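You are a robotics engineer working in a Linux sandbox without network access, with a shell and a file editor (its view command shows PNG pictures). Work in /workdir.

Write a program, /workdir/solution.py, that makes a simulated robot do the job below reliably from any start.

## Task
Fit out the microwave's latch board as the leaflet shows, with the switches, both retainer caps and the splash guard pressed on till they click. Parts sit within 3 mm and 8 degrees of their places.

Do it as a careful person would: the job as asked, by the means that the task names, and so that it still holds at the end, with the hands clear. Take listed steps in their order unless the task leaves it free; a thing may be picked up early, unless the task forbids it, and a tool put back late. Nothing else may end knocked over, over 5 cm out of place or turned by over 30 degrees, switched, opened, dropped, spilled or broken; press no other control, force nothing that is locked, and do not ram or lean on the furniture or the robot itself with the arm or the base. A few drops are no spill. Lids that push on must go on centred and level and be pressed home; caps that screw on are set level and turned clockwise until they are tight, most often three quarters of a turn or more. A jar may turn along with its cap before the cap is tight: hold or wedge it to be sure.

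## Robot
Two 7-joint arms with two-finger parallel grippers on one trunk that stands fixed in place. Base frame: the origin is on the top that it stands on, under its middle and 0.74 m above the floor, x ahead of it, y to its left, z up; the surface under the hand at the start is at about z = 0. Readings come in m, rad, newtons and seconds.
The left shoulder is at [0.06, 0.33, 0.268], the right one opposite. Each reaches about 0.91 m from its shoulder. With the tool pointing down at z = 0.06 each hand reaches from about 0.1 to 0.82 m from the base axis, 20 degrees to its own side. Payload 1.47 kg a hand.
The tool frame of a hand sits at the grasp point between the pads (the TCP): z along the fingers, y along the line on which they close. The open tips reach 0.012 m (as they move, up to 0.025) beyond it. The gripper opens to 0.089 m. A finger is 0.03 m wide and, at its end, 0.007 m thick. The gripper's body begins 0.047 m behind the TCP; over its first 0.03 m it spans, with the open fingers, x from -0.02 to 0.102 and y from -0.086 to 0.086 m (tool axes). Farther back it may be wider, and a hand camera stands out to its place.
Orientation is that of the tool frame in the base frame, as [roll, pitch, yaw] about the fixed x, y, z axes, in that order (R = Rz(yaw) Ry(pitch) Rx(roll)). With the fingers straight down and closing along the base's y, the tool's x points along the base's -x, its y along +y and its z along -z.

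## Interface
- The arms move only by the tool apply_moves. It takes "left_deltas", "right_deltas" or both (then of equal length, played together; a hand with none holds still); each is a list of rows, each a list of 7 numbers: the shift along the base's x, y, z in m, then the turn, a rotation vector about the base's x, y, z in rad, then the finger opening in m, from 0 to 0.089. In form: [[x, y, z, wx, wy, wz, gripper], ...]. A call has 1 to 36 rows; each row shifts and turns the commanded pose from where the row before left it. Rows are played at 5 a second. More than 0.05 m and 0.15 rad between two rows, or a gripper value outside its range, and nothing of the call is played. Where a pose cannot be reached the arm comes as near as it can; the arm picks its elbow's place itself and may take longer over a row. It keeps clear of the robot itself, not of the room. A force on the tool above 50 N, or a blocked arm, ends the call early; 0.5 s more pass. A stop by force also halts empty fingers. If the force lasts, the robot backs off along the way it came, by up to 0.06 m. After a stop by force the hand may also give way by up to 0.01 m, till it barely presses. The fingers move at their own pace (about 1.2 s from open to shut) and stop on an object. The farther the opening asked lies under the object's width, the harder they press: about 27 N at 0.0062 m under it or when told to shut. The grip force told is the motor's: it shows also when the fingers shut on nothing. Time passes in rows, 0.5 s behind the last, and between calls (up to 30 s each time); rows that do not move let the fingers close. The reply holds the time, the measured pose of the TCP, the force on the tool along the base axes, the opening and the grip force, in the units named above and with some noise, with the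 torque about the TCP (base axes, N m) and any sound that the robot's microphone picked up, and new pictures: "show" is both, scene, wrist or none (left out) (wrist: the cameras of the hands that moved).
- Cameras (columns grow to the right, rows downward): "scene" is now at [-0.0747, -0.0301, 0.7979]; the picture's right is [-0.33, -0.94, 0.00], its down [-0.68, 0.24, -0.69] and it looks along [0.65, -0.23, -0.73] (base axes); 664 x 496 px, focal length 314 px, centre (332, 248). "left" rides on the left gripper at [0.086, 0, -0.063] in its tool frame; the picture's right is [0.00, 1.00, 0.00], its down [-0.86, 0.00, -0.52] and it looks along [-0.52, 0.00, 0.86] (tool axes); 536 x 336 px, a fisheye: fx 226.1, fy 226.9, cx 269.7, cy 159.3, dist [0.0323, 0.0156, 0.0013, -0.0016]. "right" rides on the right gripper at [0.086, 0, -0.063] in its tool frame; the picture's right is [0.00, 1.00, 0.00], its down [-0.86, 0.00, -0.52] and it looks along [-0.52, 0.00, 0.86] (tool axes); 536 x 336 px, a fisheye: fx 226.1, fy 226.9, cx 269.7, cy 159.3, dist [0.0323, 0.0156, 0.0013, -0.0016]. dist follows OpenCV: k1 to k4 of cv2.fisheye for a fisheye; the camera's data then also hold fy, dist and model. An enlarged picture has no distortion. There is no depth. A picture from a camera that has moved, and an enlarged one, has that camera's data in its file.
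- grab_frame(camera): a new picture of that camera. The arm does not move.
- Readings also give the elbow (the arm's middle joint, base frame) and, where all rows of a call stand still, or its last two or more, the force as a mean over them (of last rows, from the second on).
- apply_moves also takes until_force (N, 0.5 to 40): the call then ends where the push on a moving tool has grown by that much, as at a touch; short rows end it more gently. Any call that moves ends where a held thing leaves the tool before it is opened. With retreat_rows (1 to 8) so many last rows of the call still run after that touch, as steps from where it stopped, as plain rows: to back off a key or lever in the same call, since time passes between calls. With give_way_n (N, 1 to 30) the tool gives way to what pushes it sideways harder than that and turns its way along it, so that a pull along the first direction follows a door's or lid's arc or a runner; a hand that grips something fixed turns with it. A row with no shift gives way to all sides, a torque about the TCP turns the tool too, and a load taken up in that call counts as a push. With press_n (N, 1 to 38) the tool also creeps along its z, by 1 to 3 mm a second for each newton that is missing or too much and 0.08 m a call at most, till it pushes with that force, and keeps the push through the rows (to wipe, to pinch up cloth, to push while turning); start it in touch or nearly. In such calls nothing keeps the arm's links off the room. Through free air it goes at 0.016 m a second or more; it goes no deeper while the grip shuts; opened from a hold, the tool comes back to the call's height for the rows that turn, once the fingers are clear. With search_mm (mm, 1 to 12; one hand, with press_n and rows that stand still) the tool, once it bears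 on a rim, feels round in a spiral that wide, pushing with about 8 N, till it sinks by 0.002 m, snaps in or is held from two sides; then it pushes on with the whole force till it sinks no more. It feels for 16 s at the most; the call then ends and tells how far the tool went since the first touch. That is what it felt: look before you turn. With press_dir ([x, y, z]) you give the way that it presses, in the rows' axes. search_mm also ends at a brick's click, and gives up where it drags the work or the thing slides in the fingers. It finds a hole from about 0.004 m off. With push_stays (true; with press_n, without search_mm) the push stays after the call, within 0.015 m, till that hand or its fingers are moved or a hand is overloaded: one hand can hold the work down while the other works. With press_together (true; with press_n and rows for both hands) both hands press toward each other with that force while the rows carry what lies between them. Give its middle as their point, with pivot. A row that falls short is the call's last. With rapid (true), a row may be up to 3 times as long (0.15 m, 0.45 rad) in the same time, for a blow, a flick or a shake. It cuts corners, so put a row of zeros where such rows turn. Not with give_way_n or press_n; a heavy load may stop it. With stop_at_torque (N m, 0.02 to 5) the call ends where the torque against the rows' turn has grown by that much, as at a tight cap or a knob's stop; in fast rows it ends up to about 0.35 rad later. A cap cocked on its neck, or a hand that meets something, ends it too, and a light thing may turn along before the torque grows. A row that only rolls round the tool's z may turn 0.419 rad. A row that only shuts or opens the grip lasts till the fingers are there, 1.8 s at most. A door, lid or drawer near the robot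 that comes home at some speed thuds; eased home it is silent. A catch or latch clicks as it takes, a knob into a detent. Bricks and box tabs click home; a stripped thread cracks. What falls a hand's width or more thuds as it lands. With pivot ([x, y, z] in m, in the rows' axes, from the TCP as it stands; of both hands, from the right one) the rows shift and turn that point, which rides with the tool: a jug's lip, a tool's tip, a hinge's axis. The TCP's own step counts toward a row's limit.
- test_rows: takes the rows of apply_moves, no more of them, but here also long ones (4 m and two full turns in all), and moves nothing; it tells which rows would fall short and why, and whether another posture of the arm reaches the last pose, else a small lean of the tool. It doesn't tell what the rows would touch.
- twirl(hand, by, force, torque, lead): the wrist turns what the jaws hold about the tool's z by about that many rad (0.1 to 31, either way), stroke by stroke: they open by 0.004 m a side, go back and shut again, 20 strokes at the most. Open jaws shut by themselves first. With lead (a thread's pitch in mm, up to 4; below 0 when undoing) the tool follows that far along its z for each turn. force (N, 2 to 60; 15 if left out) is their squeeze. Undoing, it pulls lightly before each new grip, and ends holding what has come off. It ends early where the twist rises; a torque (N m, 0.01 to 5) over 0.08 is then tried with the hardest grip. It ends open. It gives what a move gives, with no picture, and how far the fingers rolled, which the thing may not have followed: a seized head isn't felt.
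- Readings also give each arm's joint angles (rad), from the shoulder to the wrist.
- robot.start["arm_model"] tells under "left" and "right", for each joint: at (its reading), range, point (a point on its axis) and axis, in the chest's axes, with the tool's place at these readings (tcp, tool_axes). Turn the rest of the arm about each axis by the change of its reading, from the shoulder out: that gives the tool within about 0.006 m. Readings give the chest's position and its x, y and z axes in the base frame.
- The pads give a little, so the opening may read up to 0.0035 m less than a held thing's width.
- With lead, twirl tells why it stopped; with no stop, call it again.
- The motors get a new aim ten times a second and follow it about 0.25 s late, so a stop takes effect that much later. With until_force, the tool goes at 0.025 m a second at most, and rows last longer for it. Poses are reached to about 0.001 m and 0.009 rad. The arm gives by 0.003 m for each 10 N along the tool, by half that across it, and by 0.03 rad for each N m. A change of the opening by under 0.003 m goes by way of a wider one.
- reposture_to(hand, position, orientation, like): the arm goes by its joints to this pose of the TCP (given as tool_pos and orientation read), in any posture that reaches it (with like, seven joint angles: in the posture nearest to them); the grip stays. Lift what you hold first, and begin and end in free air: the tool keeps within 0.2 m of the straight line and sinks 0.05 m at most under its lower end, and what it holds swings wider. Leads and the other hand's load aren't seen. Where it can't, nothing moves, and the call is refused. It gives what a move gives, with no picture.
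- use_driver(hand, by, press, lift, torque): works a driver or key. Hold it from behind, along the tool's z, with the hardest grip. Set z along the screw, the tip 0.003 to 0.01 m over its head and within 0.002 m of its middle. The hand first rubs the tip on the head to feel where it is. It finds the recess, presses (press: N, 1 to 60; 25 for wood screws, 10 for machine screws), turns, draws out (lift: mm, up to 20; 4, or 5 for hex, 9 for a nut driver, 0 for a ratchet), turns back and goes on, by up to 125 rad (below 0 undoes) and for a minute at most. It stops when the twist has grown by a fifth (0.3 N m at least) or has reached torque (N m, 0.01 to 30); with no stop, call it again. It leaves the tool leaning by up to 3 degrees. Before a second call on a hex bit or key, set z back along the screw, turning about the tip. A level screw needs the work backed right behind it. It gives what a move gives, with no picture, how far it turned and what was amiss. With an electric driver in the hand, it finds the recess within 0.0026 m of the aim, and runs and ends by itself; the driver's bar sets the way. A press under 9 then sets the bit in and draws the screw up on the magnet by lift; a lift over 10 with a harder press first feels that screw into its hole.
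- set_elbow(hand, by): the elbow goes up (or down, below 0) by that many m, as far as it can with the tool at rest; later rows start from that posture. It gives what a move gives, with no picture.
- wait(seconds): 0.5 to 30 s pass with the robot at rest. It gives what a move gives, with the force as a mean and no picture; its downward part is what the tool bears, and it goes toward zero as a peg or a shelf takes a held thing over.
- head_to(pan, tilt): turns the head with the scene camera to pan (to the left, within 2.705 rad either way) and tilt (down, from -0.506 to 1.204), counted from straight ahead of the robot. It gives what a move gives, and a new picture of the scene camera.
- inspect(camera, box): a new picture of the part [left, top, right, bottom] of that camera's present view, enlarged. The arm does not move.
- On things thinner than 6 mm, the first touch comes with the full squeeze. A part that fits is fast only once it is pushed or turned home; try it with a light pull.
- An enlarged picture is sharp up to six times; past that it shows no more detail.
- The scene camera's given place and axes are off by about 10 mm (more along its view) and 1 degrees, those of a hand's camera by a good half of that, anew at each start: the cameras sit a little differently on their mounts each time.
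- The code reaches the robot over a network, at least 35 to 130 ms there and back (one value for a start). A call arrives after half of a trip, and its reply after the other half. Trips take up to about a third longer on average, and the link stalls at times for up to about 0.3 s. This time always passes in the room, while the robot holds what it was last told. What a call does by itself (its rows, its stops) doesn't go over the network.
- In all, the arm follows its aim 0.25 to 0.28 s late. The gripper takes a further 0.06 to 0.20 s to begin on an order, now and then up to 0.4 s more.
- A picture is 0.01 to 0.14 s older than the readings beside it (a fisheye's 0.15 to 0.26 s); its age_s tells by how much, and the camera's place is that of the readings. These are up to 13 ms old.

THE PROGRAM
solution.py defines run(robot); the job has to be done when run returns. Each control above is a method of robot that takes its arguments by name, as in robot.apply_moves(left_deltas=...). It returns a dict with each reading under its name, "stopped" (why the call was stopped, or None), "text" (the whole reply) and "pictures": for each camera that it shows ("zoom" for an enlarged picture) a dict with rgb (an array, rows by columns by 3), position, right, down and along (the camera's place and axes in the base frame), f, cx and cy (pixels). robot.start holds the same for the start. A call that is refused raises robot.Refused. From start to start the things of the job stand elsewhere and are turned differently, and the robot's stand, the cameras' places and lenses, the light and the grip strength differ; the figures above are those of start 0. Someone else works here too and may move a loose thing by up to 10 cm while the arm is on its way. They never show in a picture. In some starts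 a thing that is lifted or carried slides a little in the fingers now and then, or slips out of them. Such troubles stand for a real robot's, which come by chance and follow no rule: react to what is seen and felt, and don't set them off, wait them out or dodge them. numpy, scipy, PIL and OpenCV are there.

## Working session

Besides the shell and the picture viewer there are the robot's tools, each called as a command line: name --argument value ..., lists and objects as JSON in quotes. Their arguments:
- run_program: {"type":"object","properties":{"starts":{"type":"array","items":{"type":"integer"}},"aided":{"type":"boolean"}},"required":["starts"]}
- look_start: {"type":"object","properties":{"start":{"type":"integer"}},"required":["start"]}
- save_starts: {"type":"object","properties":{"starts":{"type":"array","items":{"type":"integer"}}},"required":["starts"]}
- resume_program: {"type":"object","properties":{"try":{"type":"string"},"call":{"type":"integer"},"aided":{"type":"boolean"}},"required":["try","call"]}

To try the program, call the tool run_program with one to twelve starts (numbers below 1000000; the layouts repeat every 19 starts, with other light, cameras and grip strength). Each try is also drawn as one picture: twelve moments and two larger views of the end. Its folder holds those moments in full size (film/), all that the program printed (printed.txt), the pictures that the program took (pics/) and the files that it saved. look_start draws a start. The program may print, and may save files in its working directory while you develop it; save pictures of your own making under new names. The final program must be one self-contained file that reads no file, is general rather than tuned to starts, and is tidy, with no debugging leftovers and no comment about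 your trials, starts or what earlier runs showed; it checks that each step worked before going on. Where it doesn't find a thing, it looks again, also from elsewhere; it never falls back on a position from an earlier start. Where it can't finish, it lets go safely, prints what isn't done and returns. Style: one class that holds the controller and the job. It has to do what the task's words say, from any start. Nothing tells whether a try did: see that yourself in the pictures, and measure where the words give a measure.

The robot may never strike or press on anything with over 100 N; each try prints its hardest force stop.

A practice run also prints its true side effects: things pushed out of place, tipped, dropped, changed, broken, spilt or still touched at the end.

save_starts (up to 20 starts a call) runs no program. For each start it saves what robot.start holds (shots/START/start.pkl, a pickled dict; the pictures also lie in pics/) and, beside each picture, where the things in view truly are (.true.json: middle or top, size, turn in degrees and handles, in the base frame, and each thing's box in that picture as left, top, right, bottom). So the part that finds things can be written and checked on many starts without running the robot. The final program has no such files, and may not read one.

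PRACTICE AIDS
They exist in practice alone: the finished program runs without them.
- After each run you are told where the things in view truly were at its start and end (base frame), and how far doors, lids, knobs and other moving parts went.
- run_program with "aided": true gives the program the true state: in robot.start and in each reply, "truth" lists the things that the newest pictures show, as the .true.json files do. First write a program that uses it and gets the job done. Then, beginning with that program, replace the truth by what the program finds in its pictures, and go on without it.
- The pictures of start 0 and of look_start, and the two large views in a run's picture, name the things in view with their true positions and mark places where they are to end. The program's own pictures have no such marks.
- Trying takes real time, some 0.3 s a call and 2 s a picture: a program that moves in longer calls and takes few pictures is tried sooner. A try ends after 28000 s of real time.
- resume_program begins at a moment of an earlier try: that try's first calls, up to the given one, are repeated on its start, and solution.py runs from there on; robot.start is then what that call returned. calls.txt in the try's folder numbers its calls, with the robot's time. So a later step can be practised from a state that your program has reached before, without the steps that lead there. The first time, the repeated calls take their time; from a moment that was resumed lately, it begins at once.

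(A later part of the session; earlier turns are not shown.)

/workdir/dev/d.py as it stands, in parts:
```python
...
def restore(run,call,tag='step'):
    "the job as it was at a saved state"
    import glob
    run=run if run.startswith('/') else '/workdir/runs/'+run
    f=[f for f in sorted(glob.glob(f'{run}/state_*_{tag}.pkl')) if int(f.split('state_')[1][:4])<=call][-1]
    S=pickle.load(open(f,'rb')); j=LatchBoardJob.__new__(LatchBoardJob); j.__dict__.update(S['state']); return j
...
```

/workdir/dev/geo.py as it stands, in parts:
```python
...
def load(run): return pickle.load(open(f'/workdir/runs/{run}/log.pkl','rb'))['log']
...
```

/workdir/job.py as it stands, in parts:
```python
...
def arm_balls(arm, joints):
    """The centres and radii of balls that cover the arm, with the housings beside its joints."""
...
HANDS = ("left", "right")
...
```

```bash
cd /workdir && awk '{printf "%s:%s:%s ", $1,$2,substr($4,1,3)}' runs/027_start311/calls.txt | fold -w 4000 | sed -n 2,4p | cut -c1-4000
```

```text
:550.3:wai 299:550.4:ins 300:552.4:rep 301:552.5:ins 302:552.6:ins 303:556.2:rep 304:557.3:wai 305:557.4:ins 306:560.7:rep 307:561.8:wai 308:561.9:ins 309:565.1:rep 310:566.3:wai 311:566.4:ins 312:570.5:app 313:575.8:rep 314:579.6:app 315:580.5:rep 316:582.3:app 317:583.9:app 318:585.7:app 319:588.6:rep 320:589.8:app 321:591.0:app 322:593.0:rep 323:593.1:ins 324:593.2:ins 325:596.1:app 326:599.3:rep 327:600.4:wai 328:600.5:ins 329:603.7:rep 330:604.8:wai 331:604.9:ins 332:608.2:rep 333:609.3:wai 334:609.4:ins 335:612.5:rep 336:613.6:wai 337:613.7:ins 338:617.0:rep 339:618.1:wai 340:618.2:ins 341:621.4:rep 342:622.6:wai 343:622.7:ins 344:629.7:rep 345:631.5:app 346:634.5:rep 347:638.7:app 348:639.7:rep 349:641.7:app 350:643.5:app 351:645.3:app 352:649.9:rep 353:652.1:rep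 354:656.8:app 355:658.2:app 356:660.2:app 357:661.4:app 358:663.9:rep 359:664.0:ins 360:664.2:ins 361:667.9:rep 362:669.0:wai 363:669.1:ins 364:673.3:rep 365:674.4:wai 366:674.5:ins 367:677.7:rep 368:678.8:wai 369:678.9:ins 370:682.6:rep 371:683.7:wai 372:683.8:ins 373:687.1:rep 374:688.2:wai 375:688.3:ins 376:691.5:rep 377:692.6:wai 378:692.8:ins 379:697.4:app 380:702.6:rep 381:705.5:rep 382:709.7:app 383:710.5:rep 384:712.4:app 385:714.0:app 386:715.8:app 387:719.0:rep 388:720.7:rep 389:725.2:app 390:726.6:app 391:728.0:app 392:729.2:app 393:730.8:rep 394:731.0:ins 395:731.1:ins 396:734.1:app 397:736.8:rep 398:737.9:wai 399:738.0:ins 400:741.2:rep 401:742.3:wai 402:742.5:ins 403:745.7:rep 404:746.8:wai 405:746.9:ins 406:749.9:rep 407:751.0:wai 408:751.1:ins 409:754.3:rep 410:755.4:wai 411:755.5:ins 412:758.7:rep 413:759.9:wai 414:760.0:ins 415:764.6:rep 416:767.9:rep 417:769.8:rep 418:772.6:app 419:773.5:rep 420:775.3:app 421:776.9:app 422:778.5:app 423:780.5:rep 424:782.2:rep 425:783.7:app 426:785.1:app 427:787.3:rep 428:787.5:ins 429:787.6:ins 430:790.2:rep 431:791.3:wai 432:791.4:ins 433:794.6:rep 434:795.7:wai 435:795.8:ins 436:799.0:rep 437:800.2:wai 438:800.3:ins 439:805.4:app 440:806.7:rep 441:809.7:app 442:810.5:rep 443:812.6:app 444:814.2:app 445:815.8:app 446:818.1:rep 447:821.6:rep 448:826.3:app 449:827.5:app 450:828.7:app 451:830.1:app 452:834.2:rep 453:834.3:ins 454:834.5:ins 455:837.3:app 456:839.8:rep 457:840.9:wai 458:841.0:ins 459:844.2:rep 460:845.3:wai 461:845.4:ins 462:848.8:rep 463:849.9:wai 464:850.0:ins 465:854.4:app 466:856.0:rep 467:858.8:app 468:859.6:rep 469:861.7:app 470:863.5:app 471:865.1:app 472:867.1:rep 473:868.2:wai 474:868.3:ins 475:869.4:rep 476:873.0:app 477:875.3:app 478:876.7:app 479:878.1:app 480:880.1:app 481:882.5:rep 482:883.7:wai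 483:883.8:ins 484:886.9:rep 485:888.0:wai 486:888.1:ins 487:890.2:rep 488:890.3:ins 489:890.4:ins 490:893.4:rep 491:894.5:wai 492:894.6:ins 493:897.5:rep 494:898.5:wai 495:898.7:ins 496:900.2:rep 497:901.3:wai 498:901.4:ins 499:904.0:rep 500:906.0:app 501:908.1:rep 502:909.2:wai 503:909.3:ins 504:912.5:rep 505:913.6:wai 506:913.7:ins 507:916.9:rep 508:918.0:wai 509:918.2:ins 510:924.2:rep 511:925.3:wai 512:925.4:ins 513:927.9:rep 514:931.0:rep 515:932.1:wai 516:932.2:ins 517:935.6:rep 518:936.7:wai 519:936.8:ins 520:940.0:rep 521:941.1:wai 522:941.2:ins 523:944.5:rep 524:945.6:wai 525:945.7:ins 526:949.0:rep 527:950.1:wai 528:950.2:ins 529:952.4:rep 530:954.9:rep 531:956.0:wai 532:956.1:ins 533:959.7:rep 534:960.8:wai 535:960.9:ins 536:963.7:rep 537:964.8:wai 538:964.9:ins 539:968.2:rep 540:969.3:wai 541:969.4:ins 542:972.6:rep 543:973.7:wai 544:973.8:ins 545:977.9:rep 546:979.2:rep 547:980.3:wai 548:980.5:ins 549:982.4:rep 550:983.5:wai 551:983.6:ins 552:986.9:rep 553:988.0:wai 554:988.1:ins 555:991.3:rep 556:992.4:wai 557:992.5:ins 558:994.8:rep 559:995.9:wai 560:996.0:ins 561:999.2:rep 562:1000.3:wai 563:1000.4:ins 564:1003.6:rep 565:1004.7:wai 566:1004.8:ins 567:1007.3:rep 568:1008.4:wai 569:1008.5:ins 570:1011.7:rep 571:1012.8:wai 572:1012.9:ins 573:1016.1:rep 574:1017.2:wai 575:1017.3:ins 576:1025.2:rep 577:1026.3:wai 578:1026.4:ins 579:1030.8:rep 580:1031.9:wai 581:1032.1:ins 582:103
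6.3:rep 583:1037.4:wai 584:1037.5:ins 585:1044.5:rep 586:1045.6:wai 587:1045.7:ins 588:1049.0:rep 589:1050.1:wai 590:1050.2:ins 591:1053.4:rep 592:1054.5:wai 593:1054.6:ins 594:1057.9:rep 595:1059.0:wai 596:1059.1:ins 597:1063.0:rep 598:1064.1:wai 599:1064.2:ins 600:1068.2:rep 601:1069.3:wai 602:1069.4:ins 603:1072.6:rep 604:1073.7:wai 605:1073.8:ins 606:1078.8:rep 607:1082.2:rep 608:1083.3:wai 609:1083.5:ins 610:1086.4:rep 611:1087.5:wai 612:1087.6:ins 613:1089.6:rep 614:1093.3:rep 615:1095.7:rep 616:1095.8:ins 617:1095.9:ins 618:1099.0:rep 619:1100.1:wai 620:1100.2:ins 621:1103.1:rep 622:1104.2:wai 623:1104.3:ins 624:1107.3:rep 625:1108.4:wai 626:1108.5:ins 627:1110.3:rep 628:1111.4:wai 629:1111.5:ins 630:1114.7:rep 631:1115.8:wai 632:1115.9:ins 633:1119.2:rep 634:1120.3:wai 635:1120.4:ins 636:1124.4:rep 637:1125.5:wai 638:1125.6:ins 639:1129.1:rep 640:1130.2:wai 641:1130.3:ins 642:1133.5:rep 643:1134.6:wai 644:1134.8:ins 645:1138.0:rep 646:1139.1:wai 647:1139.2:ins 648:1142.6:rep 649:1144.4:rep 650:1145.5:wai 651:1145.6:ins 652:1149.2:rep 653:1150.3:wai 654:1150.4:ins 655:1153.6:rep 656:1154.7:wai 657:1154.8:ins 658:1158.1:rep 659:1159.2:wai 660:1159.3:ins 661:1163.1:rep 662:1164.2:wai 663:1164.3:ins 664:1167.0:rep 665:1170.8:rep 666:1171.9:wai 667:1172.0:ins 668:1174.8:rep 669:1175.9:wai 670:1176.0:ins 671:1179.3:rep 672:1180.4:wai 673:1180.5:ins 674:1183.8:rep 675:1184.9:wai 676:1185.0:ins 677:1188.5:rep 678:1189.6:rep 679:1190.7:wai 680:1190.8:ins 681:1194.1:rep 682:1195.2:wai 683:1195.3:ins 684:1198.5:rep 685:1199.6:wai 686:1199.7:ins 687:1202.4:rep 688:1203.5:wai 689:1203.6:ins 690:1205.3:rep 691:1208.1:rep 692:1209.2:wai 693:1209.3:ins 694:1213.3:rep 695:1214.4:wai 696:1214.5:ins 697:1217.8:rep 698:1218.9:wai 699:1219.0:ins 700:1224.2:rep 701:1225.2:wai 702:1225.4:ins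 703:1228.6:rep 704:1229.7:wai 705:1229.8:ins 706:1233.1:rep 707:1234.2:wai 708:1234.3:ins 709:1237.5:rep 710:1238.6:wai 711:1238.8:ins 712:1241.7:rep 713:1242.8:wai 714:1242.9:ins 715:1246.2:rep 716:1247.3:wai 717:1247.4:ins 718:1250.6:rep 719:1251.7:wai 720:1251.8:ins 721:1258.4:rep 722:1259.5:wai 723:1259.7:ins 724:1261.8:rep 725:1262.9:wai 726:1263.0:ins 727:1266.3:rep 728:1267.4:wai 729:1267.5:ins 730:1270.8:rep 731:1271.9:wai 732:1272.0:ins 733:1275.0:rep 734:1276.1:wai 735:1276.2:ins 736:1279.5:rep 737:1280.6:wai 738:1280.7:ins 739:1283.9:rep 740:1285.0:wai 741:1285.1:ins 742:1289.1:rep 743:1290.8:rep 744:1291.9:wai 745:1292.0:ins 746:1294.3:rep 747:1295.4:wai 748:1295.5:ins 749:1298.8:rep 750:1299.9:wai 751:1300.0:ins 752:1303.2:rep 753:1304.3:wai 754:1304.4:ins 755:1306.3:rep 756:1307.4:wai 757:1307.5:ins 758:1310.8:rep 759:1312.0:wai 760:1312.0:ins 761:1315.3:rep 762:1316.4:wai 763:1316.5:ins 764:1318.9:rep 765:1320.0:wai 766:1320.1:ins 767:1323.3:rep 768:1324.5:wai 769:1324.6:ins 770:1327.9:rep 771:1329.0:wai 772:1329.2:ins 773:1333.8:rep 774:1334.9:wai 775:1335.0:ins 776:1336.8:rep 777:1339.7:rep 778:1341.4:rep 779:1341.5:ins 780:1341.6:ins 781:1345.1:rep 782:1346.2:wai 783:1346.3:ins 784:1350.0:rep 785:1351.1:wai 786:1351.2:ins 787:1354.2:rep 788:1355.3:wai 789:1355.4:ins 790:1357.2:rep 791:1359.6:rep 792:1360.7:wai 793:1360.8:ins 794:1364.0:rep 795:1365.1:wai 796:1365.2:ins 797:1368.5:rep 798:1369.6:wai 799:1369.7:ins 800:1373.8:rep 801:1375.8:rep 802:1376.9:wai 803:1377.0:ins 804:1380.2:rep 805:1381.4:wai 806:1381.5:ins 807:1384.7:rep 808:1385.8:wai 809:1385.9:ins 810:1389.9:rep 811:1391.0:wai 812:1391.1:ins 813:1394.6:rep 814:1395.7:wai 815:1395.8:ins 816:1399.0:rep 817:1400.2:wai 818:1400.2:ins 819:1403.5:rep 820:1404.6:wai 821:1404.7:ins 822:1408.0:rep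 823:1411.6:rep 824:1412.7:wai 825:1412.8:ins 826:1416.2:rep 827:1417.3:wai 828:1417.5:ins 829:1420.7:rep 830:1421.8:wai 831:1421.9:ins 832:1425.2:rep 833:1426.3:wai 834:1426.4:ins 835:1430.0:rep 836:1431.1:wai 837:1431.2:ins 838:1433.2:rep 839:1436.9:rep 840:1438.0:wai 841:1438.1:ins 842:1441.3:rep 843:1442.4:wai 844:1442.5:ins 845:1445.7:rep 846:1446.8:wai 847:1446.9:ins 848:1450.2:rep 84
9:1451.3:wai 850:1451.4:ins 851:1453.7:rep 852:1455.5:rep 853:1456.5:wai 854:1456.7:ins 855:1459.9:rep 856:1461.0:wai 857:1461.1:ins 858:1464.4:rep 859:1465.5:wai 860:1465.6:ins 861:1469.5:rep 862:1470.6:wai 863:1470.7:ins 864:1472.4:rep 865:1474.5:rep 866:1475.6:wai 867:1475.7:ins 868:1477.9:rep 869:1479.0:wai 870:1479.1:ins 871:1483.0:rep 872:1484.2:wai 873:1484.3:ins 874:1487.5:rep 875:1488.6:wai 876:1488.7:ins 877:1491.6:rep 878:1492.7:wai 879:1492.8:ins 880:1496.0:rep 881:1497.1:wai 882:1497.2:ins 883:1500.4:rep 884:1501.5:wai 885:1501.7:ins 886:1506.8:rep 887:1508.0:wai 888:1508.1:ins 889:1511.3:rep 890:1512.4:wai 891:1512.5:ins 892:1515.7:rep 893:1516.8:wai 894:1516.9:ins 895:1520.2:rep 896:1521.2:wai 897:1521.3:ins 898:1524.2:rep 899:1525.3:wai 900:1525.4:ins 901:1528.6:rep 902:1529.7:wai 903:1529.8:ins 904:1533.1:rep 905:1534.2:wai 906:1534.3:ins 907:1538.1:rep 908:1539.7:rep 909:1540.8:wai 910:1540.9:ins 911:1543.2:rep 912:1544.3:wai 913:1544.4:ins 914:1547.6:rep 915:1548.7:wai 916:1548.8:ins 917:1552.0:rep 918:1553.2:wai 919:1553.3:ins 920:1554.9:rep 921:1556.0:wai 922:1556.1:ins 923:1559.3:rep 924:1560.4:wai 925:1560.5:ins 926:1563.7:rep 927:1564.8:wai 928:1564.9:ins 929:1566.7:rep 930:1567.8:wai 931:1568.0:ins 932:1571.3:rep 933:1572.4:wai 934:1572.5:ins 935:1575.8:rep 936:1576.9:wai 937:1577.0:ins 938:1581.7:rep 939:1582.8:wai 940:1582.9:ins 941:1585.5:rep 942:1589.7:rep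 943:1591.4:rep 944:1591.5:ins 945:1591.7:ins 946:1594.3:rep 947:1595.5:wai 948:1595.6:ins 949:1598.4:rep 950:1599.5:wai 951:1599.6:ins 952:1602.5:rep 953:1603.6:wai 954:1603.7:ins 955:1606.6:rep 956:1607.7:wai 957:1607.8:ins 958:1611.2:rep 959:1612.3:wai 960:1612.4:ins 961:1615.7:rep 962:1616.8:wai 963:1616.9:ins 964:1620.1:rep 965:1621.2:wai 966:1621.3:ins 967:1624.6:rep 968:1627.4:rep 969:1628.5:wai 970:1628.6:ins 971:1632.9:rep 972:1634.0:wai 973:1634.1:ins 974:1637.3:rep 975:1638.4:wai 976:1638.5:ins 977:1641.8:rep 978:1642.9:wai 979:1643.0:ins 980:1649.8:rep 981:1650.9:wai 982:1651.0:ins 983:1653.8:rep 984:1657.5:rep 985:1658.6:wai 986:1658.7:ins 987:1661.5:rep 988:1662.6:wai 989:1662.7:ins 990:1666.0:rep 991:1667.1:wai 992:1667.2:ins 993:1670.4:rep 994:1671.5:wai 995:1671.6:ins 996:1679.8:rep 997:1680.9:wai 998:1681.0:ins 999:1685.1:rep 1000:1686.2:wai 1001:1686.3:ins 1002:1687.8:rep 1003:1688.9:wai 1004:1689.0:ins 1005:1694.9:rep 1006:1696.0:wai 1007:1696.1:ins 1008:1699.4:rep 1009:1700.5:wai 1010:1700.6:ins 1011:1703.8:rep 1012:1704.9:wai 1013:1705.0:ins 1014:1711.1:rep 1015:1712.2:wai 1016:1712.3:ins 1017:1713.9:rep 1018:1716.1:rep 1019:1717.2:wai 1020:1717.3:ins 1021:1719.2:rep 1022:1720.3:wai 1023:1720.5:ins 1024:1723.7:rep 1025:1724.8:wai 1026:1724.9:ins 1027:1728.1:rep 1028:1729.3:wai 1029:1729.3:ins 1030:1731.7:rep 1031:1732.8:wai 1032:1732.9:ins 1033:1736.1:rep 1034:1737.2:wai 1035:1737.3:ins 1036:1740.5:rep 1037:1741.6:wai 1038:1741.8:ins 1039:1746.9:rep 1040:1748.0:wai 1041:1748.1:ins 1042:1751.3:rep 1043:1752.4:wai 1044:1752.5:ins 1045:1755.7:rep 1046:1756.8:wai 1047:1756.9:ins 1048:1760.1:rep 1049:1761.2:wai 1050:1761.3:ins 1051:1763.8:rep 1052:1765.0:wai 1053:1765.1:ins 1054:1768.3:rep 1055:1769.4:wai 1056:1769.5:ins 1057:1772.7:rep 1058:1773.8:wai 1059:1773.9:ins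 1060:1777.7:rep 1061:1779.3:rep 1062:1780.4:wai 1063:1780.5:ins 1064:1782.8:rep 1065:1783.9:wai 1066:1784.0:ins 1067:1787.2:rep 1068:1788.3:wai 1069:1788.4:ins 1070:1791.7:rep 1071:1792.8:wai 1072:1792.9:ins 1073:1795.3:rep 1074:1796.4:wai 1075:1796.5:ins 1076:1800.5:rep 1077:1801.6:wai 1078:1801.7:ins 1079:1804.9:rep 1080:1806.0:wai 1081:1806.1:ins 1082:1807.7:rep 1083:1808.8:wai 1084:1808.9:ins 1085:1812.2:rep 1086:1813.2:wai 1087:1813.4:ins 1088:1816.6:rep 1089:1817.7:wai 1090:1817.8:ins 1091:1822.3:rep 1092:1823.5:wai 1093:1823.5:ins 1094:1825.4:rep 1095:1828.5:rep 1096:1830.8:rep 1097:1830.9:ins 1098:1831.0:ins 1099:1834.5:rep 1100:1835.6:wai 1101:1835.7:ins 1102:1839.3:rep 1103:1840.5:wai 1104:1840.6:ins 1105:1843.5:rep 1106:1844.6:wai 1107:1844.7:ins 1108:1846
```

View /workdir/runs/027_start311/film/08_2713s.png

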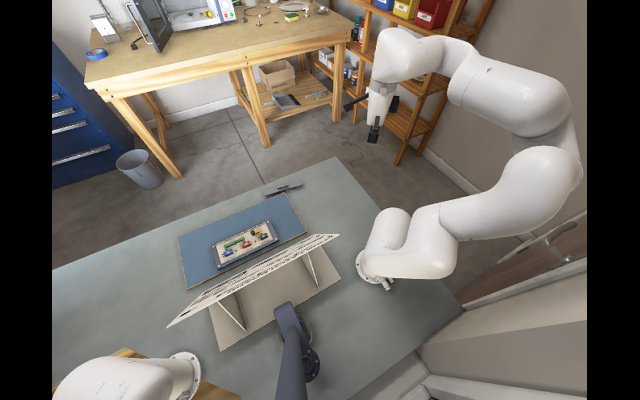

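```bash
cd /workdir && cat dev/tracer.py | cut -c1-240; cat dev/d.py | head -50
```

```text
"dev harness: traces the job's methods, saves views and state"
import sys,time,pickle,traceback,types,os,copy,numpy as np,cv2
np.set_printoptions(precision=1,suppress=True,linewidth=200)
class Wrap:
    def __init__(s,r): s.r=r; s.start=r.start; s.Refused=r.Refused; s.n=0; s.pics=0; s.truth={}; s.log=[]; s.tr=0; s.loud=False
    def attempt(s,f,name,k):
        try: return f(**k)
        except s.Refused as e: print('      REFUSED',name,k.get('hand'),np.round(k.get('position',0),3),str(e)[:150]); raise
    def __getattr__(s,name):
        f=getattr(s.r,name)
        def call(**k):
            t=time.time(); s.n+=1; o=s.attempt(f,name,k); s.tr+=time.time()-t; s.pics+=len(o.get('pictures',{}))
            if o.get('truth'): s.truth=o['truth']
            h=k.get('hand') or ('left' if 'left_deltas' in k else 'right' if 'right_deltas' in k else None)
            if h and (s.loud or o.get('heard') or o.get('stopped')):
                rows=np.array(k.get(h+'_deltas',np.zeros((1,7)))); opt={a:b for a,b in k.items() if a not in(h+'_deltas','hand','position','orientation','like')}
                p=np.array(o[h+'_tool_pos']); 
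                print(f"      #{s.n} {name[:5]} {h[0]} n={len(rows)} d={rows[:,:3].sum(0)*1000} g={rows[-1,6]*1000:.1f} {opt or ''} -> p={p*1000} F={np.array(o[h+'_ft_force'])} w={o[h+'_gripper_width']*1000:.1f}/{o[h+'_gripper_force']} {o.g
            s.log.append((name,k,{a:b for a,b in o.items() if a!='pictures'}))
            return o
        return call
def setup(robot,G,state=None):
    r=Wrap(robot); J=G['LatchBoardJob']; Rot=G['Rotation']; t0=time.time(); MM=.001
    def show(X): return np.r_[X[:3,3]*1000,Rot.from_matrix(X[:3,:3]).as_euler('xyz',degrees=True)].round(1)
    def P(*a): print(f"[{r.n:3d} {time.time()-t0:4.0f}s]",*a,flush=True)
    if state is None: j=J(r)
    else:
        j=J.__new__(J); j.__dict__.update(state); j.robot=r; j.readings=robot.start
    os.makedirs('views',exist_ok=True); last=[]
    def keep(tag,views,**k):
        V=[types.SimpleNamespace(**{**vars(v),'image':np.clip(v.image[...,:3],0,255).astype('f2')}) for v in views]
        pickle.dump(dict(views=V,board=j.board,stand=j.stand,table_edge=j.table_edge,done=j.done,truth=r.truth,**k),open(f'views/{r.n:04d}_{tag}.pkl','wb'))
    def save(tag,**k): pickle.dump(dict(state={a:b for a,b in j.__dict__.items() if a!='robot' and not callable(b)},**k),open(f'state_{r.n:04d}_{tag}.pkl','wb'))
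    def hook(name,after=None,before=None):
        f=getattr(j,name,None)
        if f is None: return
        def g(*a,**k):
            n=len(last); t=time.time()
            if before: before(*a,**k)
            o=f(*a,**k)
            if after: after(o,last[n:],time.time()-t,*a,**k)
            return o
        setattr(j,name,g)
    inb=lambda X: show(G['inverse'](j.board)@X); inbp=lambda p:(G['apply'](G['inverse'](j.board),p)*1000).round()
    hook('look',lambda o,V,dt,*a,**k:last.append(o))
    hook('head_views',lambda o,V,dt:last.extend(o))
    fm=G['fit_mount']
    def fit_mount(*a):
        o=fm(*a); P('mount',len(a[0]),show(G['inverse'](G['CAMERA_MOUNT'])@o[0]),f'zoom {o[1]:.4f} miss {o[3]:.2f} board',show(o[2])); return o
    G['fit_mount']=fit_mount
    sp=G['search_pose']
    def search_pose(kind,views,*a):
        o=sp(kind,views,*a); P('  search',[n for n,k in G['KINDS'].items() if k is kind][0],len(views),'none' if o[0] is None else f'{inb(o[0])} merit {o[1]:.2f} lead {o[2]:.2f}'); return o
    G['search_pose']=search_pose
    def sv(o,V,dt):
        P('survey',' '.join(f"{p.colour}{'?'*int(p.doubtful)}{inbp(p.spot)[:2].astype(int).tolist()}/{p.area*1e6:.0f}".replace(' ','') for p in j.parts)); keep('survey',V)
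    hook('survey',sv)
    hook('locate',lambda o,V,dt,p:keep('locate',V,part=p))
    def pl(tag):
        def f(o,V,dt,part,*a):
            if not o: return P(tag,part.name,'NONE',f'{dt:.1f}s')
            P(tag,part.name,o.hand,f'w={o.grip.width*1000:.1f} open={o.pick.opening*1000:.1f} pick',inb(o.pick.at)[:3],f"lean {G['angle'](o.pick.at[:3,2],-G['EZ'])*57.3:.0f} put",inb(o.put.at)[:3],f"lean {G['angle'](o.put.at[:3,2],-G['EZ'])
        return f
    hook('mounting_plan',pl('mplan')); hook('turning_plan',pl('tplan'))
    es=G['edge_support']; fits=[]
    def edge_support(m,w,v):
        o=es(m,w,v); fits.append((o,w)); return o
    G['edge_support']=edge_support
    def always(name,fn):
        f=getattr(j,name)
        def g(*a):
            n=len(last); fits.clear(); pre=copy.copy(j.arms[a[0]].load) if isinstance(a[0],str) else None
            try: return f(*a)
            finally:
                if fits: fn(last[n:],max(fits,key=lambda x:x[0]),pre,*a)
        setattr(j,name,g)
    def ll(V,fit,L,hand):
        seen=G['inverse'](j.tool(hand))@fit[1]
        P('  load',L.part.name,'w',round(j.width(hand)*1000,1),'held',show(L.where)[:3],'seen-held',show(G['inverse'](L.where)@seen),f'support {fit[0]:.2f}'); keep('load',V,name=L.part.name,held=L.where,seen=seen)
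    always('check_load',ll)
    def ip(V,fit,_,hand,kind,goal,*a):
        name=G['STEPS'][j.done][0]; P('in place',name,len(V),show(G['inverse'](goal)@fit[1]),f'support {fit[0]:.2f} clicks',j.clicks); keep('check',V,name=name,goal=goal,seen=fit[1])
    always('misfit',ip)
    hook('press_home',None,lambda *a:P('PRESS HOME'))
    def loud(on):
        def f(*a,**k): r.loud=on
        return f
    hook('insert',None,lambda *a:(save('insert',args=a),loud(True)(),P('insert seat',show(a[1]))))
    hook('release',None,loud(False))
    hook('do_step',None,lambda *a:(P('=====',G['STEPS'][j.done][0]),save('step'),last.clear()))
    return j,r,P,show
def run(robot,G,state=None,go=None):
    out=sys.stdout; sys.stdout=open('trace.txt','w')
    j,r,P,show=setup(robot,G,state)
    try: go(j) if go else j.run()
    except Exception: traceback.print_exc(file=sys.stdout)
    pickle.dump(r.log,open('log.pkl','wb'))
    sys.stdout.close(); sys.stdout=out
    P('mounted',j.done,'end; pictures',r.pics,'robot time',round(r.tr),'t',j.readings['t'])
import sys; sys.path.insert(0,'/workdir')
from job import *
import pickle,glob,time,json
np.set_printoptions(precision=2,suppress=True,linewidth=220)
RUNS={int(r.split('start')[-1]):r for r in sorted(glob.glob('/workdir/runs/01[45]_start*'))}
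def data(s):
    d=pickle.load(open(RUNS[s]+'/data.pkl','rb'))
    for v in d.get('scene',[])+[v for p in d['parts'] for v in p['views']]+[d[k] for k in('leaflet','wide') if k in d]: v.image=v.image.astype('f4')
    return d
def rawviews(run):
    D=pickle.load(open(run+'/calls.pkl','rb')); j=LatchBoardJob(Record(start=D['start'])); V=[]
    for name,k,o in D['calls']:
        if 'left_tool_pos' in o: j.readings=o
        if name=='inspect' and k['camera']!='scene':
            h=k['camera']; t=j.tool(h); v=view_of(o['pictures']['zoom'],t@CAMERA_MOUNT,t,j.width(h)); v.hand=h; V.append(v)
    return V
def img(v,sc=1,gain=1): return cv2.resize(np.clip(v.image[...,::-1]*gain,0,255).astype('u1'),None,fx=sc,fy=sc,interpolation=cv2.INTER_CUBIC if sc>1 else cv2.INTER_AREA)
def dots(im,uv,sc=1,col=(0,255,0),r=.5):
    for a in uv: cv2.circle(im,tuple(np.round(((a+.5)*sc-.5)*16).astype(int).tolist()),int(16*r),col,-1,cv2.LINE_AA,4)
    return im
def draw(v,thing,X,sc=1,gain=1,im=None,col=(0,255,0)):
    e=visible_edges(thing,apply(inverse(X),v.camera[:3,3])); return dots(img(v,sc,gain) if im is None else im,project(v,apply(X,e.place)),sc,col)
def label(im,t): cv2.putText(im,str(t),(2,12),0,.45,(0,255,255),1); return im
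def tile(I,cols,out='/tmp/a.png'):
    H=max(i.shape[0] for i in I); W=max(i.shape[1] for i in I)
    I=[np.pad(i,((0,H-i.shape[0]),(0,W-i.shape[1]),(0,0))) for i in I]
    while len(I)%cols: I.append(I[0]*0)
    cv2.imwrite(out,np.vstack([np.hstack(I[k:k+cols]) for k in range(0,len(I),cols)]))
def show(X): return np.r_[X[:3,3]*1000,Rotation.from_matrix(X[:3,:3]).as_euler('xyz',degrees=True)].round(1)
def trueboard(d): return pose([t for t in d['things'] if t['name']=='latch board'][0]['centre'])
def restore(run,call,tag='step'):
    "the job as it was at a saved state"
    import glob
    run=run if run.startswith('/') else '/workdir/runs/'+run
    f=[f for f in sorted(glob.glob(f'{run}/state_*_{tag}.pkl')) if int(f.split('state_')[1][:4])<=call][-1]
    S=pickle.load(open(f,'rb')); j=LatchBoardJob.__new__(LatchBoardJob); j.__dict__.update(S['state']); return j
def kept(run,call):
    run=run if run.startswith('/') else '/workdir/runs/'+run
    d=pickle.load(open(glob.glob(f'{run}/views/{call:04d}_*.pkl')[0],'rb'))
    for v in d['views']: v.image=v.image.astype('f4')
    return d
```

```bash
cd /workdir && for r in runs/019_* runs/020_* runs/026_*; do f=$r/trace.txt; [ -f $f ] && grep -B3 -H "left the tool\|slid in" $f | grep -v "^--" | cut -c6-250; done | head -70
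```

```text
019_start17/trace.txt-[ 41  144s]   search cap 3 [ -41.9 -217.9   -1.8 -117.6    0.   171.1] merit 0.39 lead 0.00
019_start17/trace.txt-[ 41  144s] mplan black NONE 0.1s
019_start17/trace.txt-[ 41  147s] tplan black right w=17.9 open=28.0 pick [ -44.3 -236.7    6.5] lean 18 put [  99.1 -122.6   11.6] lean 10 3.3s
019_start17/trace.txt:      #49 repos r n=1 d=[0. 0. 0.] g=0.0  -> p=[ 426.7 -389.7  159.2] F=[ 0.3 -0.2 -0.1] w=10.0/0.1  the held thing left the tool; the commanded pose is now th
019_start17/trace.txt:Trouble after 0 of 8 steps: the right arm was stopped on its way: stopped (right hand): the held thing left the tool; the commanded pose is now the measured one
026_start137/trace.txt-[166  450s] mplan blue NONE 0.0s
026_start137/trace.txt-[175  470s]   search cap 3 none
026_start137/trace.txt-[175  470s] mplan blue left w=17.9 open=28.0 pick [-69.5 302.2  -2.7] lean 0 put [-14.1  64.   27.2] lean 0 0.3s
026_start137/trace.txt:      #183 repos l n=1 d=[0. 0. 0.] g=0.0  -> p=[317.  364.8 129. ] F=[0.1 0.  0.4] w=9.2/0.0  he held thing left the tool; the commanded pose is now the
026_start137/trace.txt:Trouble after 2 of 8 steps: the left arm was stopped on its way: stopped (left hand): the held thing left the tool; the commanded pose is now the measured one
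026_start204/trace.txt-[ 41  123s]   search black 3 [  90.8 -184.3  -18.    -0.    -0.   147.2] merit 0.77 lead 0.06
026_start204/trace.txt-[ 41  125s]   search cap 3 [  98.1 -172.6   -8.  -106.4   -0.   147.3] merit 0.38 lead 0.04
026_start204/trace.txt-[ 41  125s] mplan black left w=17.9 open=28.0 pick [  88.9 -185.4    9.3] lean 0 put [-14.1 -68.   27.2] lean 0 0.1s
026_start204/trace.txt:      #49 repos l n=1 d=[0. 0. 0.] g=0.0  -> p=[373.1 -70.8  96.1] F=[-1.   0.6 -0.1] w=10.2/0.1  he held thing left the tool; the commanded pose is now the
026_start204/trace.txt:Trouble after 0 of 8 steps: the left arm was stopped on its way: stopped (left hand): the held thing left the tool; the commanded pose is now the measured one
026_start205/trace.txt-[316  840s] survey grey[190,185]/5178 black?[155,243]/352 black[10,247]/230
026_start205/trace.txt-[325  862s]   search cap 3 [ 10.3 247.1 -30.   -0.   -0.  159.5] merit 0.82 lead 0.09
026_start205/trace.txt-[325  862s] mplan cap left w=14.8 open=24.8 pick [ 10.3 247.1  -2.3] lean 0 put [14.  33.  38.4] lean 0 0.2s
026_start205/trace.txt:      #333 repos l n=1 d=[0. 0. 0.] g=0.0  -> p=[368.6  79.5 103.5] F=[-0.5 -0.6 -0.2] w=6.2/0.0  he held thing left the tool; the commanded pose is now the
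026_start205/trace.txt:Trouble after 6 of 8 steps: the left arm was stopped on its way: stopped (left hand): the held thing left the tool; the commanded pose is now the measured one
```

```bash
cd /workdir && cp solution.py /workdir/dev/solution_v027.py && cat > solution.py <<'E'
import numpy as np, cv2
def run(robot):
    s=robot.start
    for k,v in s.items():
        if k not in('pictures','arm_model','text','truth'): print(k,v)
    for t in s.get('truth',[]) or []: print(t)
    for pan,tilt in((-1.6,0.6),(-2.4,0.6),(1.6,0.6),(2.4,0.6),(0,0.95)):
        o=robot.head_to(pan=pan,tilt=tilt)
E
sed -n '405,430p;606,617p' runs/027_start311/calls.txt | tr '\n' ';'
```

```text
405 746.9 s inspect;406 749.9 s reposture_to;407 751.0 s wait;408 751.1 s inspect;409 754.3 s reposture_to;410 755.4 s wait;411 755.5 s inspect;412 758.7 s reposture_to;413 759.9 s wait;414 760.0 s inspect;415 764.6 s reposture_to;416 767.9 s reposture_to;417 769.8 s reposture_to;418 772.6 s apply_moves;419 773.5 s reposture_to;420 775.3 s apply_moves;421 776.9 s apply_moves;422 778.5 s apply_moves;423 780.5 s reposture_to;424 782.2 s reposture_to;425 783.7 s apply_moves;426 785.1 s apply_moves;427 787.3 s reposture_to;428 787.5 s inspect;429 787.6 s inspect;430 790.2 s reposture_to;606 1078.8 s reposture_to;607 1082.2 s reposture_to;608 1083.3 s wait;609 1083.5 s inspect;610 1086.4 s reposture_to;611 1087.5 s wait;612 1087.6 s inspect;613 1089.6 s reposture_to;614 1093.3 s reposture_to;615 1095.7 s reposture_to;616 1095.8 s inspect;617 1095.9 s inspect;
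```

resume_program --try "027_start311" --call 613

```text
start 311: the program ran to its end; ended at 1094 s after 5 calls; force stops 0; side effects: none; picture: runs/028_start311/film.png
truly, at the start (base frame, m): yellow switch lever middle [0.571, 0.1, 0.005], turned -57.0 degrees; green switch lever middle [0.507, 0.299, 0.011], turned -103.0 degrees; black door switch middle [0.363, -0.257, 0.005], turned 148.0 degrees; red door switch middle [0.462, 0.038, 0.017], turned -122.0 degrees; blue door switch middle [0.368, 0.332, 0.005], turned -12.0 degrees; black retainer cap middle [0.56, 0.152, 0.006], turned -99.0 degrees; black retainer cap middle [0.541, 0.198, 0.006], turned -55.0 degrees; splash guard middle [0.53, -0.187, 0.014], turned -98.0 degrees; latch board middle [0.352, 0.04, 0.03], turned 90.0 degrees; latch leaflet middle [0.168, 0.004, 0.133], turned 91.0 degrees; latch job board middle [0.4, 0.04, 0.006], turned 90.0 degrees
truly, at the end (base frame, m): yellow switch lever middle [0.362, -0.012, 0.035], turned 90.0 degrees; green switch lever middle [0.362, 0.073, 0.042], turned 93.0 degrees; black door switch middle [0.377, -0.208, 0.005], turned 54.0 degrees; red door switch middle [0.344, 0.037, 0.035], turned 29.0 degrees; blue door switch middle [0.338, 0.106, 0.035], turned 90.0 degrees; black retainer cap middle [0.366, 0.0, 0.046], turned 116.0 degrees; black retainer cap middle [0.429, 0.163, 0.019], turned -159.0 degrees; splash guard middle [0.53, -0.187, 0.014], turned -98.0 degrees
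stopped None
t 1082.0
left_tool_pos [0.3801, 0.5003, 0.3001]
left_orientation [-3.142, -0.004, 2.592]
left_ft_force [0.4, 0.0, -0.2]
left_wrist_torque [0.0, -0.03, 0.02]
left_gripper_width 0.0887
left_gripper_force 0.0
left_joint angles [0.62, -0.667, -0.834, 2.192, -0.482, 1.454, 2.56]
left_elbow [-0.0426, 0.4497, 0.519]
right_tool_pos [0.3803, -0.5005, 0.3]
right_orientation [-3.14, 0.0, -2.513]
right_ft_force [0.2, -0.1, 0.1]
right_wrist_torque [-0.02, -0.01, 0.01]
right_gripper_width 0.0889
right_gripper_force 0.1
right_joint angles [0.627, -0.674, -0.838, 2.194, -0.487, 1.452, 2.487]
right_elbow [-0.0431, -0.4532, 0.5192]
chest position [0.0001, 0.0001, 0.268]
chest axes [[1.0, -0.0001, 0.0], [0.0001, 1.0, 0.0], [0.0, 0.0, 1.0]]
head pan, tilt [0.082, 0.949]
```

resume_program --try "027_start311" --call 614

```text
start 311: the program ran to its end; ended at 1098 s after 5 calls; force stops 0; side effects: none; picture: runs/029_start311/film.png
truly, at the start (base frame, m): yellow switch lever middle [0.571, 0.1, 0.005], turned -57.0 degrees; green switch lever middle [0.507, 0.299, 0.011], turned -103.0 degrees; black door switch middle [0.363, -0.257, 0.005], turned 148.0 degrees; red door switch middle [0.462, 0.038, 0.017], turned -122.0 degrees; blue door switch middle [0.368, 0.332, 0.005], turned -12.0 degrees; black retainer cap middle [0.56, 0.152, 0.006], turned -99.0 degrees; black retainer cap middle [0.541, 0.198, 0.006], turned -55.0 degrees; splash guard middle [0.53, -0.187, 0.014], turned -98.0 degrees; latch board middle [0.352, 0.04, 0.03], turned 90.0 degrees; latch leaflet middle [0.168, 0.004, 0.133], turned 91.0 degrees; latch job board middle [0.4, 0.04, 0.006], turned 90.0 degrees
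truly, at the end (base frame, m): yellow switch lever middle [0.362, -0.012, 0.035], turned 90.0 degrees; green switch lever middle [0.362, 0.073, 0.042], turned 93.0 degrees; black door switch middle [0.377, -0.208, 0.005], turned 54.0 degrees; red door switch middle [0.344, 0.037, 0.035], turned 29.0 degrees; blue door switch middle [0.338, 0.106, 0.035], turned 90.0 degrees; black retainer cap middle [0.366, 0.0, 0.046], turned 116.0 degrees; black retainer cap middle [0.429, 0.163, 0.019], turned -159.0 degrees; splash guard middle [0.53, -0.187, 0.014], turned -98.0 degrees; latch leaflet middle [0.168, 0.004, 0.133], turned 91.0 degrees; latch board middle [0.352, 0.04, 0.03], turned 90.0 degrees; latch job board middle [0.4, 0.04, 0.006], turned 90.0 degrees
stopped stopped (right hand): the arm was blocked (upper arm on something outside); the commanded pose is now the measured one
t 1086.3
left_tool_pos [0.3801, 0.5003, 0.3001]
left_orientation [3.138, -0.002, 2.588]
left_ft_force [0.3, 0.1, -0.1]
left_wrist_torque [-0.01, -0.04, 0.02]
left_gripper_width 0.0887
left_gripper_force 0.0
left_joint angles [0.62, -0.668, -0.833, 2.194, -0.483, 1.45, 2.56]
left_elbow [-0.0436, 0.4497, 0.519]
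right_tool_pos [0.2667, -0.2987, 0.2124]
right_orientation [-3.129, 0.016, -0.05]
right_ft_force [0.2, -0.1, 0.1]
right_wrist_torque [-0.02, -0.01, 0.01]
right_gripper_width 0.0889
right_gripper_force 0.1
right_joint angles [0.599, -1.054, -0.367, 2.805, -0.305, 1.379, 0.524]
right_elbow [-0.1201, -0.4752, 0.4552]
the right upper arm leant on something, up to 80 N 
chest position [0.0001, 0.0001, 0.268]
chest axes [[1.0, 0.0, 0.0], [0.0, 1.0, 0.0], [0.0, 0.0, 1.0]]
head pan, tilt [0.082, 0.949]
hardest press of base, trunk or arm so far 79 N
stops so far 1
stopped (right hand) the arm was blocked (upper arm on something outside); the commanded pose is now the measured one
```

```bash
cd /workdir && ls runs/029_start311/pics && python - <<'E'
import cv2,glob,numpy as np
F=sorted(glob.glob('runs/029_start311/pics/*scene.png'))[-5:]
I=[cv2.imread(f) for f in F]
cv2.imwrite('/tmp/a.png',np.vstack([np.hstack(I[:2]),np.hstack(I[2:4])]))
print(F)
E
```

```text
673_scene.json
673_scene.png
674_scene.json
674_scene.png
675_scene.json
675_scene.png
676_scene.json
676_scene.png
677_scene.json
677_scene.png
['runs/029_start311/pics/673_scene.png', 'runs/029_start311/pics/674_scene.png', 'runs/029_start311/pics/675_scene.png', 'runs/029_start311/pics/676_scene.png', 'runs/029_start311/pics/677_scene.png']
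```

View /tmp/a.png

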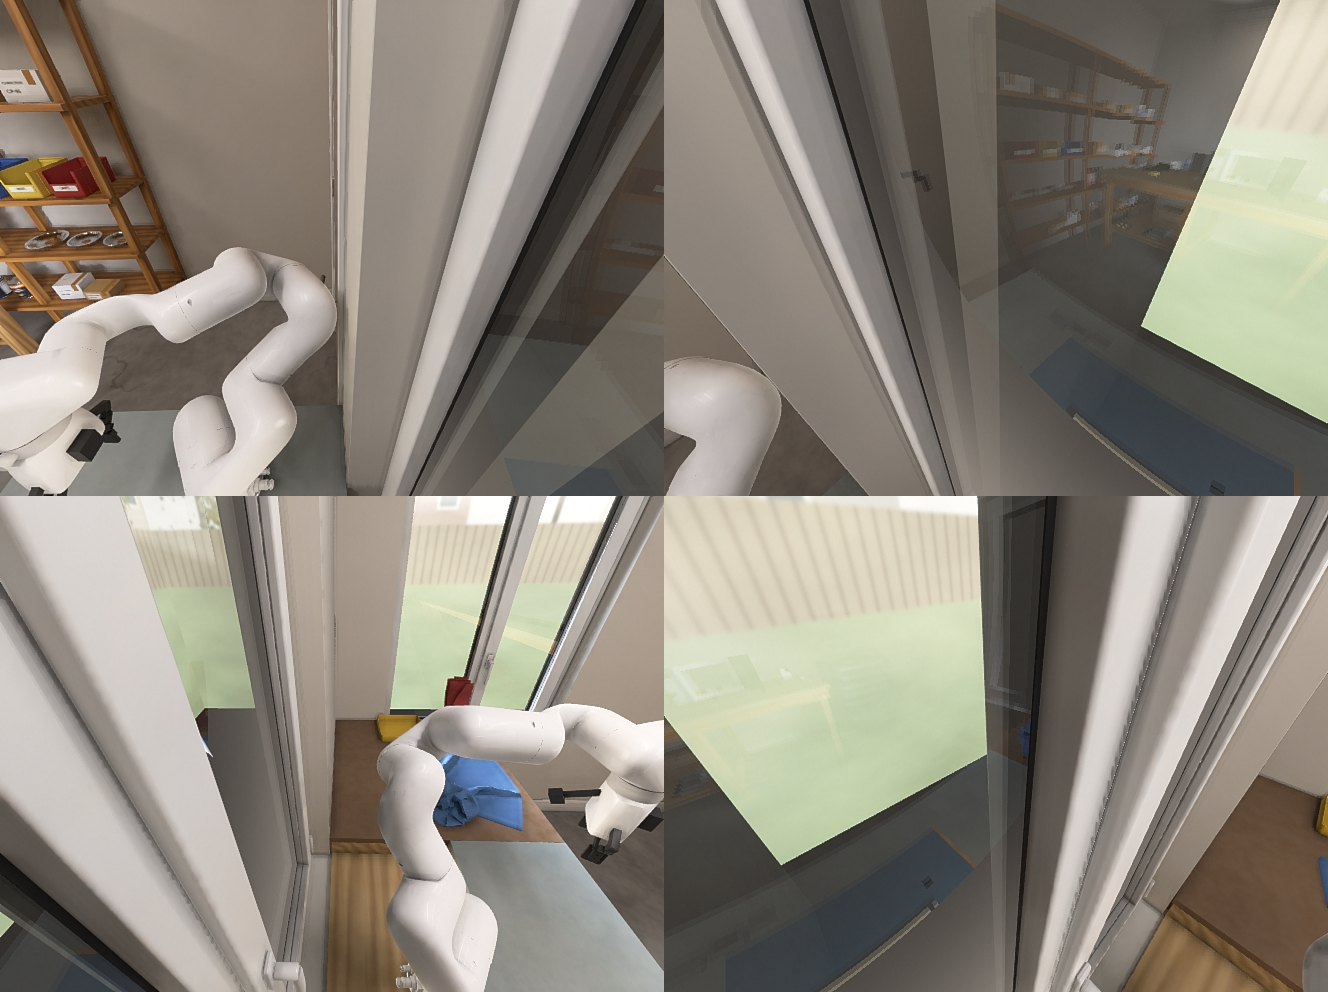

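```bash
cd /workdir && cp dev/solution_v027.py solution.py && cat > dev/t_env.py <<'E'
from d import *
import sys
for r in sorted(sum((glob.glob(f'/workdir/runs/{n}_start*') for n in sys.argv[1:]),[])):
    try: L=pickle.load(open(r+'/log.pkl','rb'))
    except Exception: continue
    j=restore(r,9999)
    out=[]
    for h in HANDS:
        Q=[np.array(o[h+'_joint angles']) for n,k,o in L if h+'_joint angles' in o]
        Q=[q for a,b in zip(Q,Q[1:]) if np.abs(a-b).max()>.02 for q in np.linspace(a,b,6)]
        B=[arm_balls(j.arms[h],q) for q in Q]
        out+=[min((c[:,0]-R).min() for c,R in B), max((abs(c[:,1])+R).max() for c,R in B),min(o[h+'_elbow'][0] for n,k,o in L if h+'_elbow' in o)]
    print(r[-12:],j.board[:2,3].round(3),'edge',j.table_edge[0,3].round(3),(np.array(out)*1000).round())
a=j.arms['right']; c,R=arm_balls(a,np.array([0.599, -1.054, -0.367, 2.805, -0.305, 1.379, 0.524])); print('blocked',(c[:,0]-R).min(),(c[:,0]-R).argmin())
c,R=arm_balls(a,np.array([0.627, -0.674, -0.838, 2.194, -0.487, 1.452, 2.487])); print('park',(c[:,0]-R).min())
E
cd dev && python t_env.py 019 020 026
```

```text
s/019_start1 [0.35 0.04] edge 0.605 [-157.  600.  -56. -148.  589.  -45.]
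/019_start10 [0.35 0.04] edge 0.605 [-150.  595.  -47. -149.  594.  -46.]
/019_start11 [ 0.4  -0.26] edge 0.655 [-103.  548.    2. -149.  689.  -57.]
/019_start12 [0.35 0.14] edge 0.605 [-143.  578.  -41. -148.  650.  -44.]
/019_start13 [ 0.4  -0.11] edge 0.655 [-106.  549.    0. -130.  638.  -27.]
/019_start14 [0.35 0.04] edge 0.605 [-152.  609.  -48. -150.  589.  -47.]
/019_start15 [0.35 0.04] edge 0.605 [-142.  656.  -37. -125.  550.   -1.]
/019_start16 [ 0.4  -0.21] edge 0.655 [-101.  549.   -1. -130.  565.  -26.]
/019_start17 [ 0.4  -0.21] edge 0.655 [-101.  548.    1. -130.  573.  -28.]
s/019_start3 [0.35 0.04] edge 0.605 [-182.  657.  -82. -147.  584.  -44.]
s/019_start8 [0.35 0.04] edge 0.605 [-182.  630.  -81. -149.  590.  -47.]
/020_start19 [ 0.4  -0.11] edge 0.655 [-106.  550.   -3. -131.  606.  -28.]
/020_start21 [ 0.4  -0.21] edge 0.655 [-101.  548.    3. -131.  566.  -29.]
/020_start23 [0.35 0.14] edge 0.605 [-224.  690. -131. -149.  594.  -47.]
/020_start24 [0.35 0.04] edge 0.605 [-143.  578.  -41. -150.  596.  -47.]
/020_start25 [ 0.4  -0.11] edge 0.655 [-106.  549.   -2. -130.  567.  -27.]
/020_start26 [0.35 0.04] edge 0.605 [-151.  603.  -50. -143.  578.  -40.]
/020_start28 [ 0.4  -0.11] edge 0.655 [-102.  549.   -2. -130.  597.  -27.]
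/020_start30 [ 0.4  -0.26] edge 0.655 [-103.  549.    2. -137.  566.  -38.]
/020_start35 [ 0.4  -0.21] edge 0.652 [-101.  549.    1. -130.  565.  -28.]
/020_start36 [ 0.4  -0.21] edge 0.655 [-101.  547.   -0. -138.  659.  -35.]
/020_start37 [0.35 0.14] edge 0.605 [-227.  705. -135. -142.  578.  -39.]
026_start137 [0.35 0.14] edge 0.605 [-224.  698. -130. -150.  593.  -48.]
026_start162 [0.35 0.04] edge 0.605 [-150.  592.  -47. -149.  593.  -46.]
026_start200 [0.35 0.04] edge 0.605 [-150.  592.  -48. -142.  649.  -38.]
026_start202 [0.35 0.14] edge 0.605 [-144.  598.  -40. -149.  648.  -45.]
026_start203 [ 0.4  -0.11] edge 0.655 [-102.  550.   -2. -131.  650.  -28.]
026_start204 [0.35 0.04] edge 0.605 [-151.  578.  -50. -149.  590.  -46.]
026_start205 [0.35 0.04] edge 0.605 [-142.  673.  -41. -150.  617.  -47.]
026_start210 [0.35 0.04] edge 0.605 [-150.  598.  -47. -148.  592.  -45.]
026_start212 [0.35 0.04] edge 0.605 [-182.  624.  -82. -148.  650.  -47.]
026_start217 [0.35 0.04] edge 0.605 [-198.  630.  -99. -149.  590.  -46.]
026_start233 [0.35 0.04] edge 0.605 [-144.  579.  -40. -150.  650.  -48.]
026_start235 [0.35 0.04] edge 0.605 [-151.  616.  -47. -150.  594.  -48.]
blocked -0.21058934436090862 6
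park -0.1482698207352791
```

```bash
cd /workdir && cat > solution.py <<'E'
def run(robot):
    for pan,tilt in((-1.57,0.9),(1.57,0.9)):
        o=robot.head_to(pan=pan,tilt=tilt)
E
python - <<'E'
import json,glob
seen={}
for f in sorted(glob.glob('/workdir/shots/*/pics/*.true.json')):
    T=json.load(open(f)); T=T if isinstance(T,list) else T.get('things',T)
    s=int(f.split('/')[3])%19
    for t in T:
        if 'latch board'==t['name'] or 'shirt' in t['name'] or not any(w in t['name'] for w in('latch','switch','cap','guard')): seen.setdefault(s,{})[t['name']]=[round(x,3) for x in t.get('centre',t.get('middle',t.get('top')))]
for s in sorted(seen): print(s,seen[s])
E
```

```text
0 {'latch board': [0.402, -0.11, 0.03]}
1 {'latch board': [0.352, 0.04, 0.03]}
2 {'latch board': [0.402, -0.21, 0.03]}
3 {'latch board': [0.352, 0.04, 0.03]}
4 {'latch board': [0.352, 0.14, 0.03]}
5 {'latch board': [0.352, 0.04, 0.03]}
6 {'latch board': [0.402, -0.11, 0.03]}
7 {'latch board': [0.352, 0.04, 0.03]}
8 {'latch board': [0.352, 0.04, 0.03]}
9 {'latch board': [0.402, -0.11, 0.03]}
10 {'latch board': [0.352, 0.04, 0.03]}
11 {'latch board': [0.402, -0.26, 0.03]}
12 {'latch board': [0.352, 0.14, 0.03]}
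13 {'latch board': [0.402, -0.11, 0.03]}
14 {'latch board': [0.352, 0.04, 0.03]}
15 {'latch board': [0.352, 0.04, 0.03]}
16 {'latch board': [0.402, -0.21, 0.03]}
17 {'latch board': [0.402, -0.21, 0.03]}
18 {'latch board': [0.352, 0.14, 0.03]}
```

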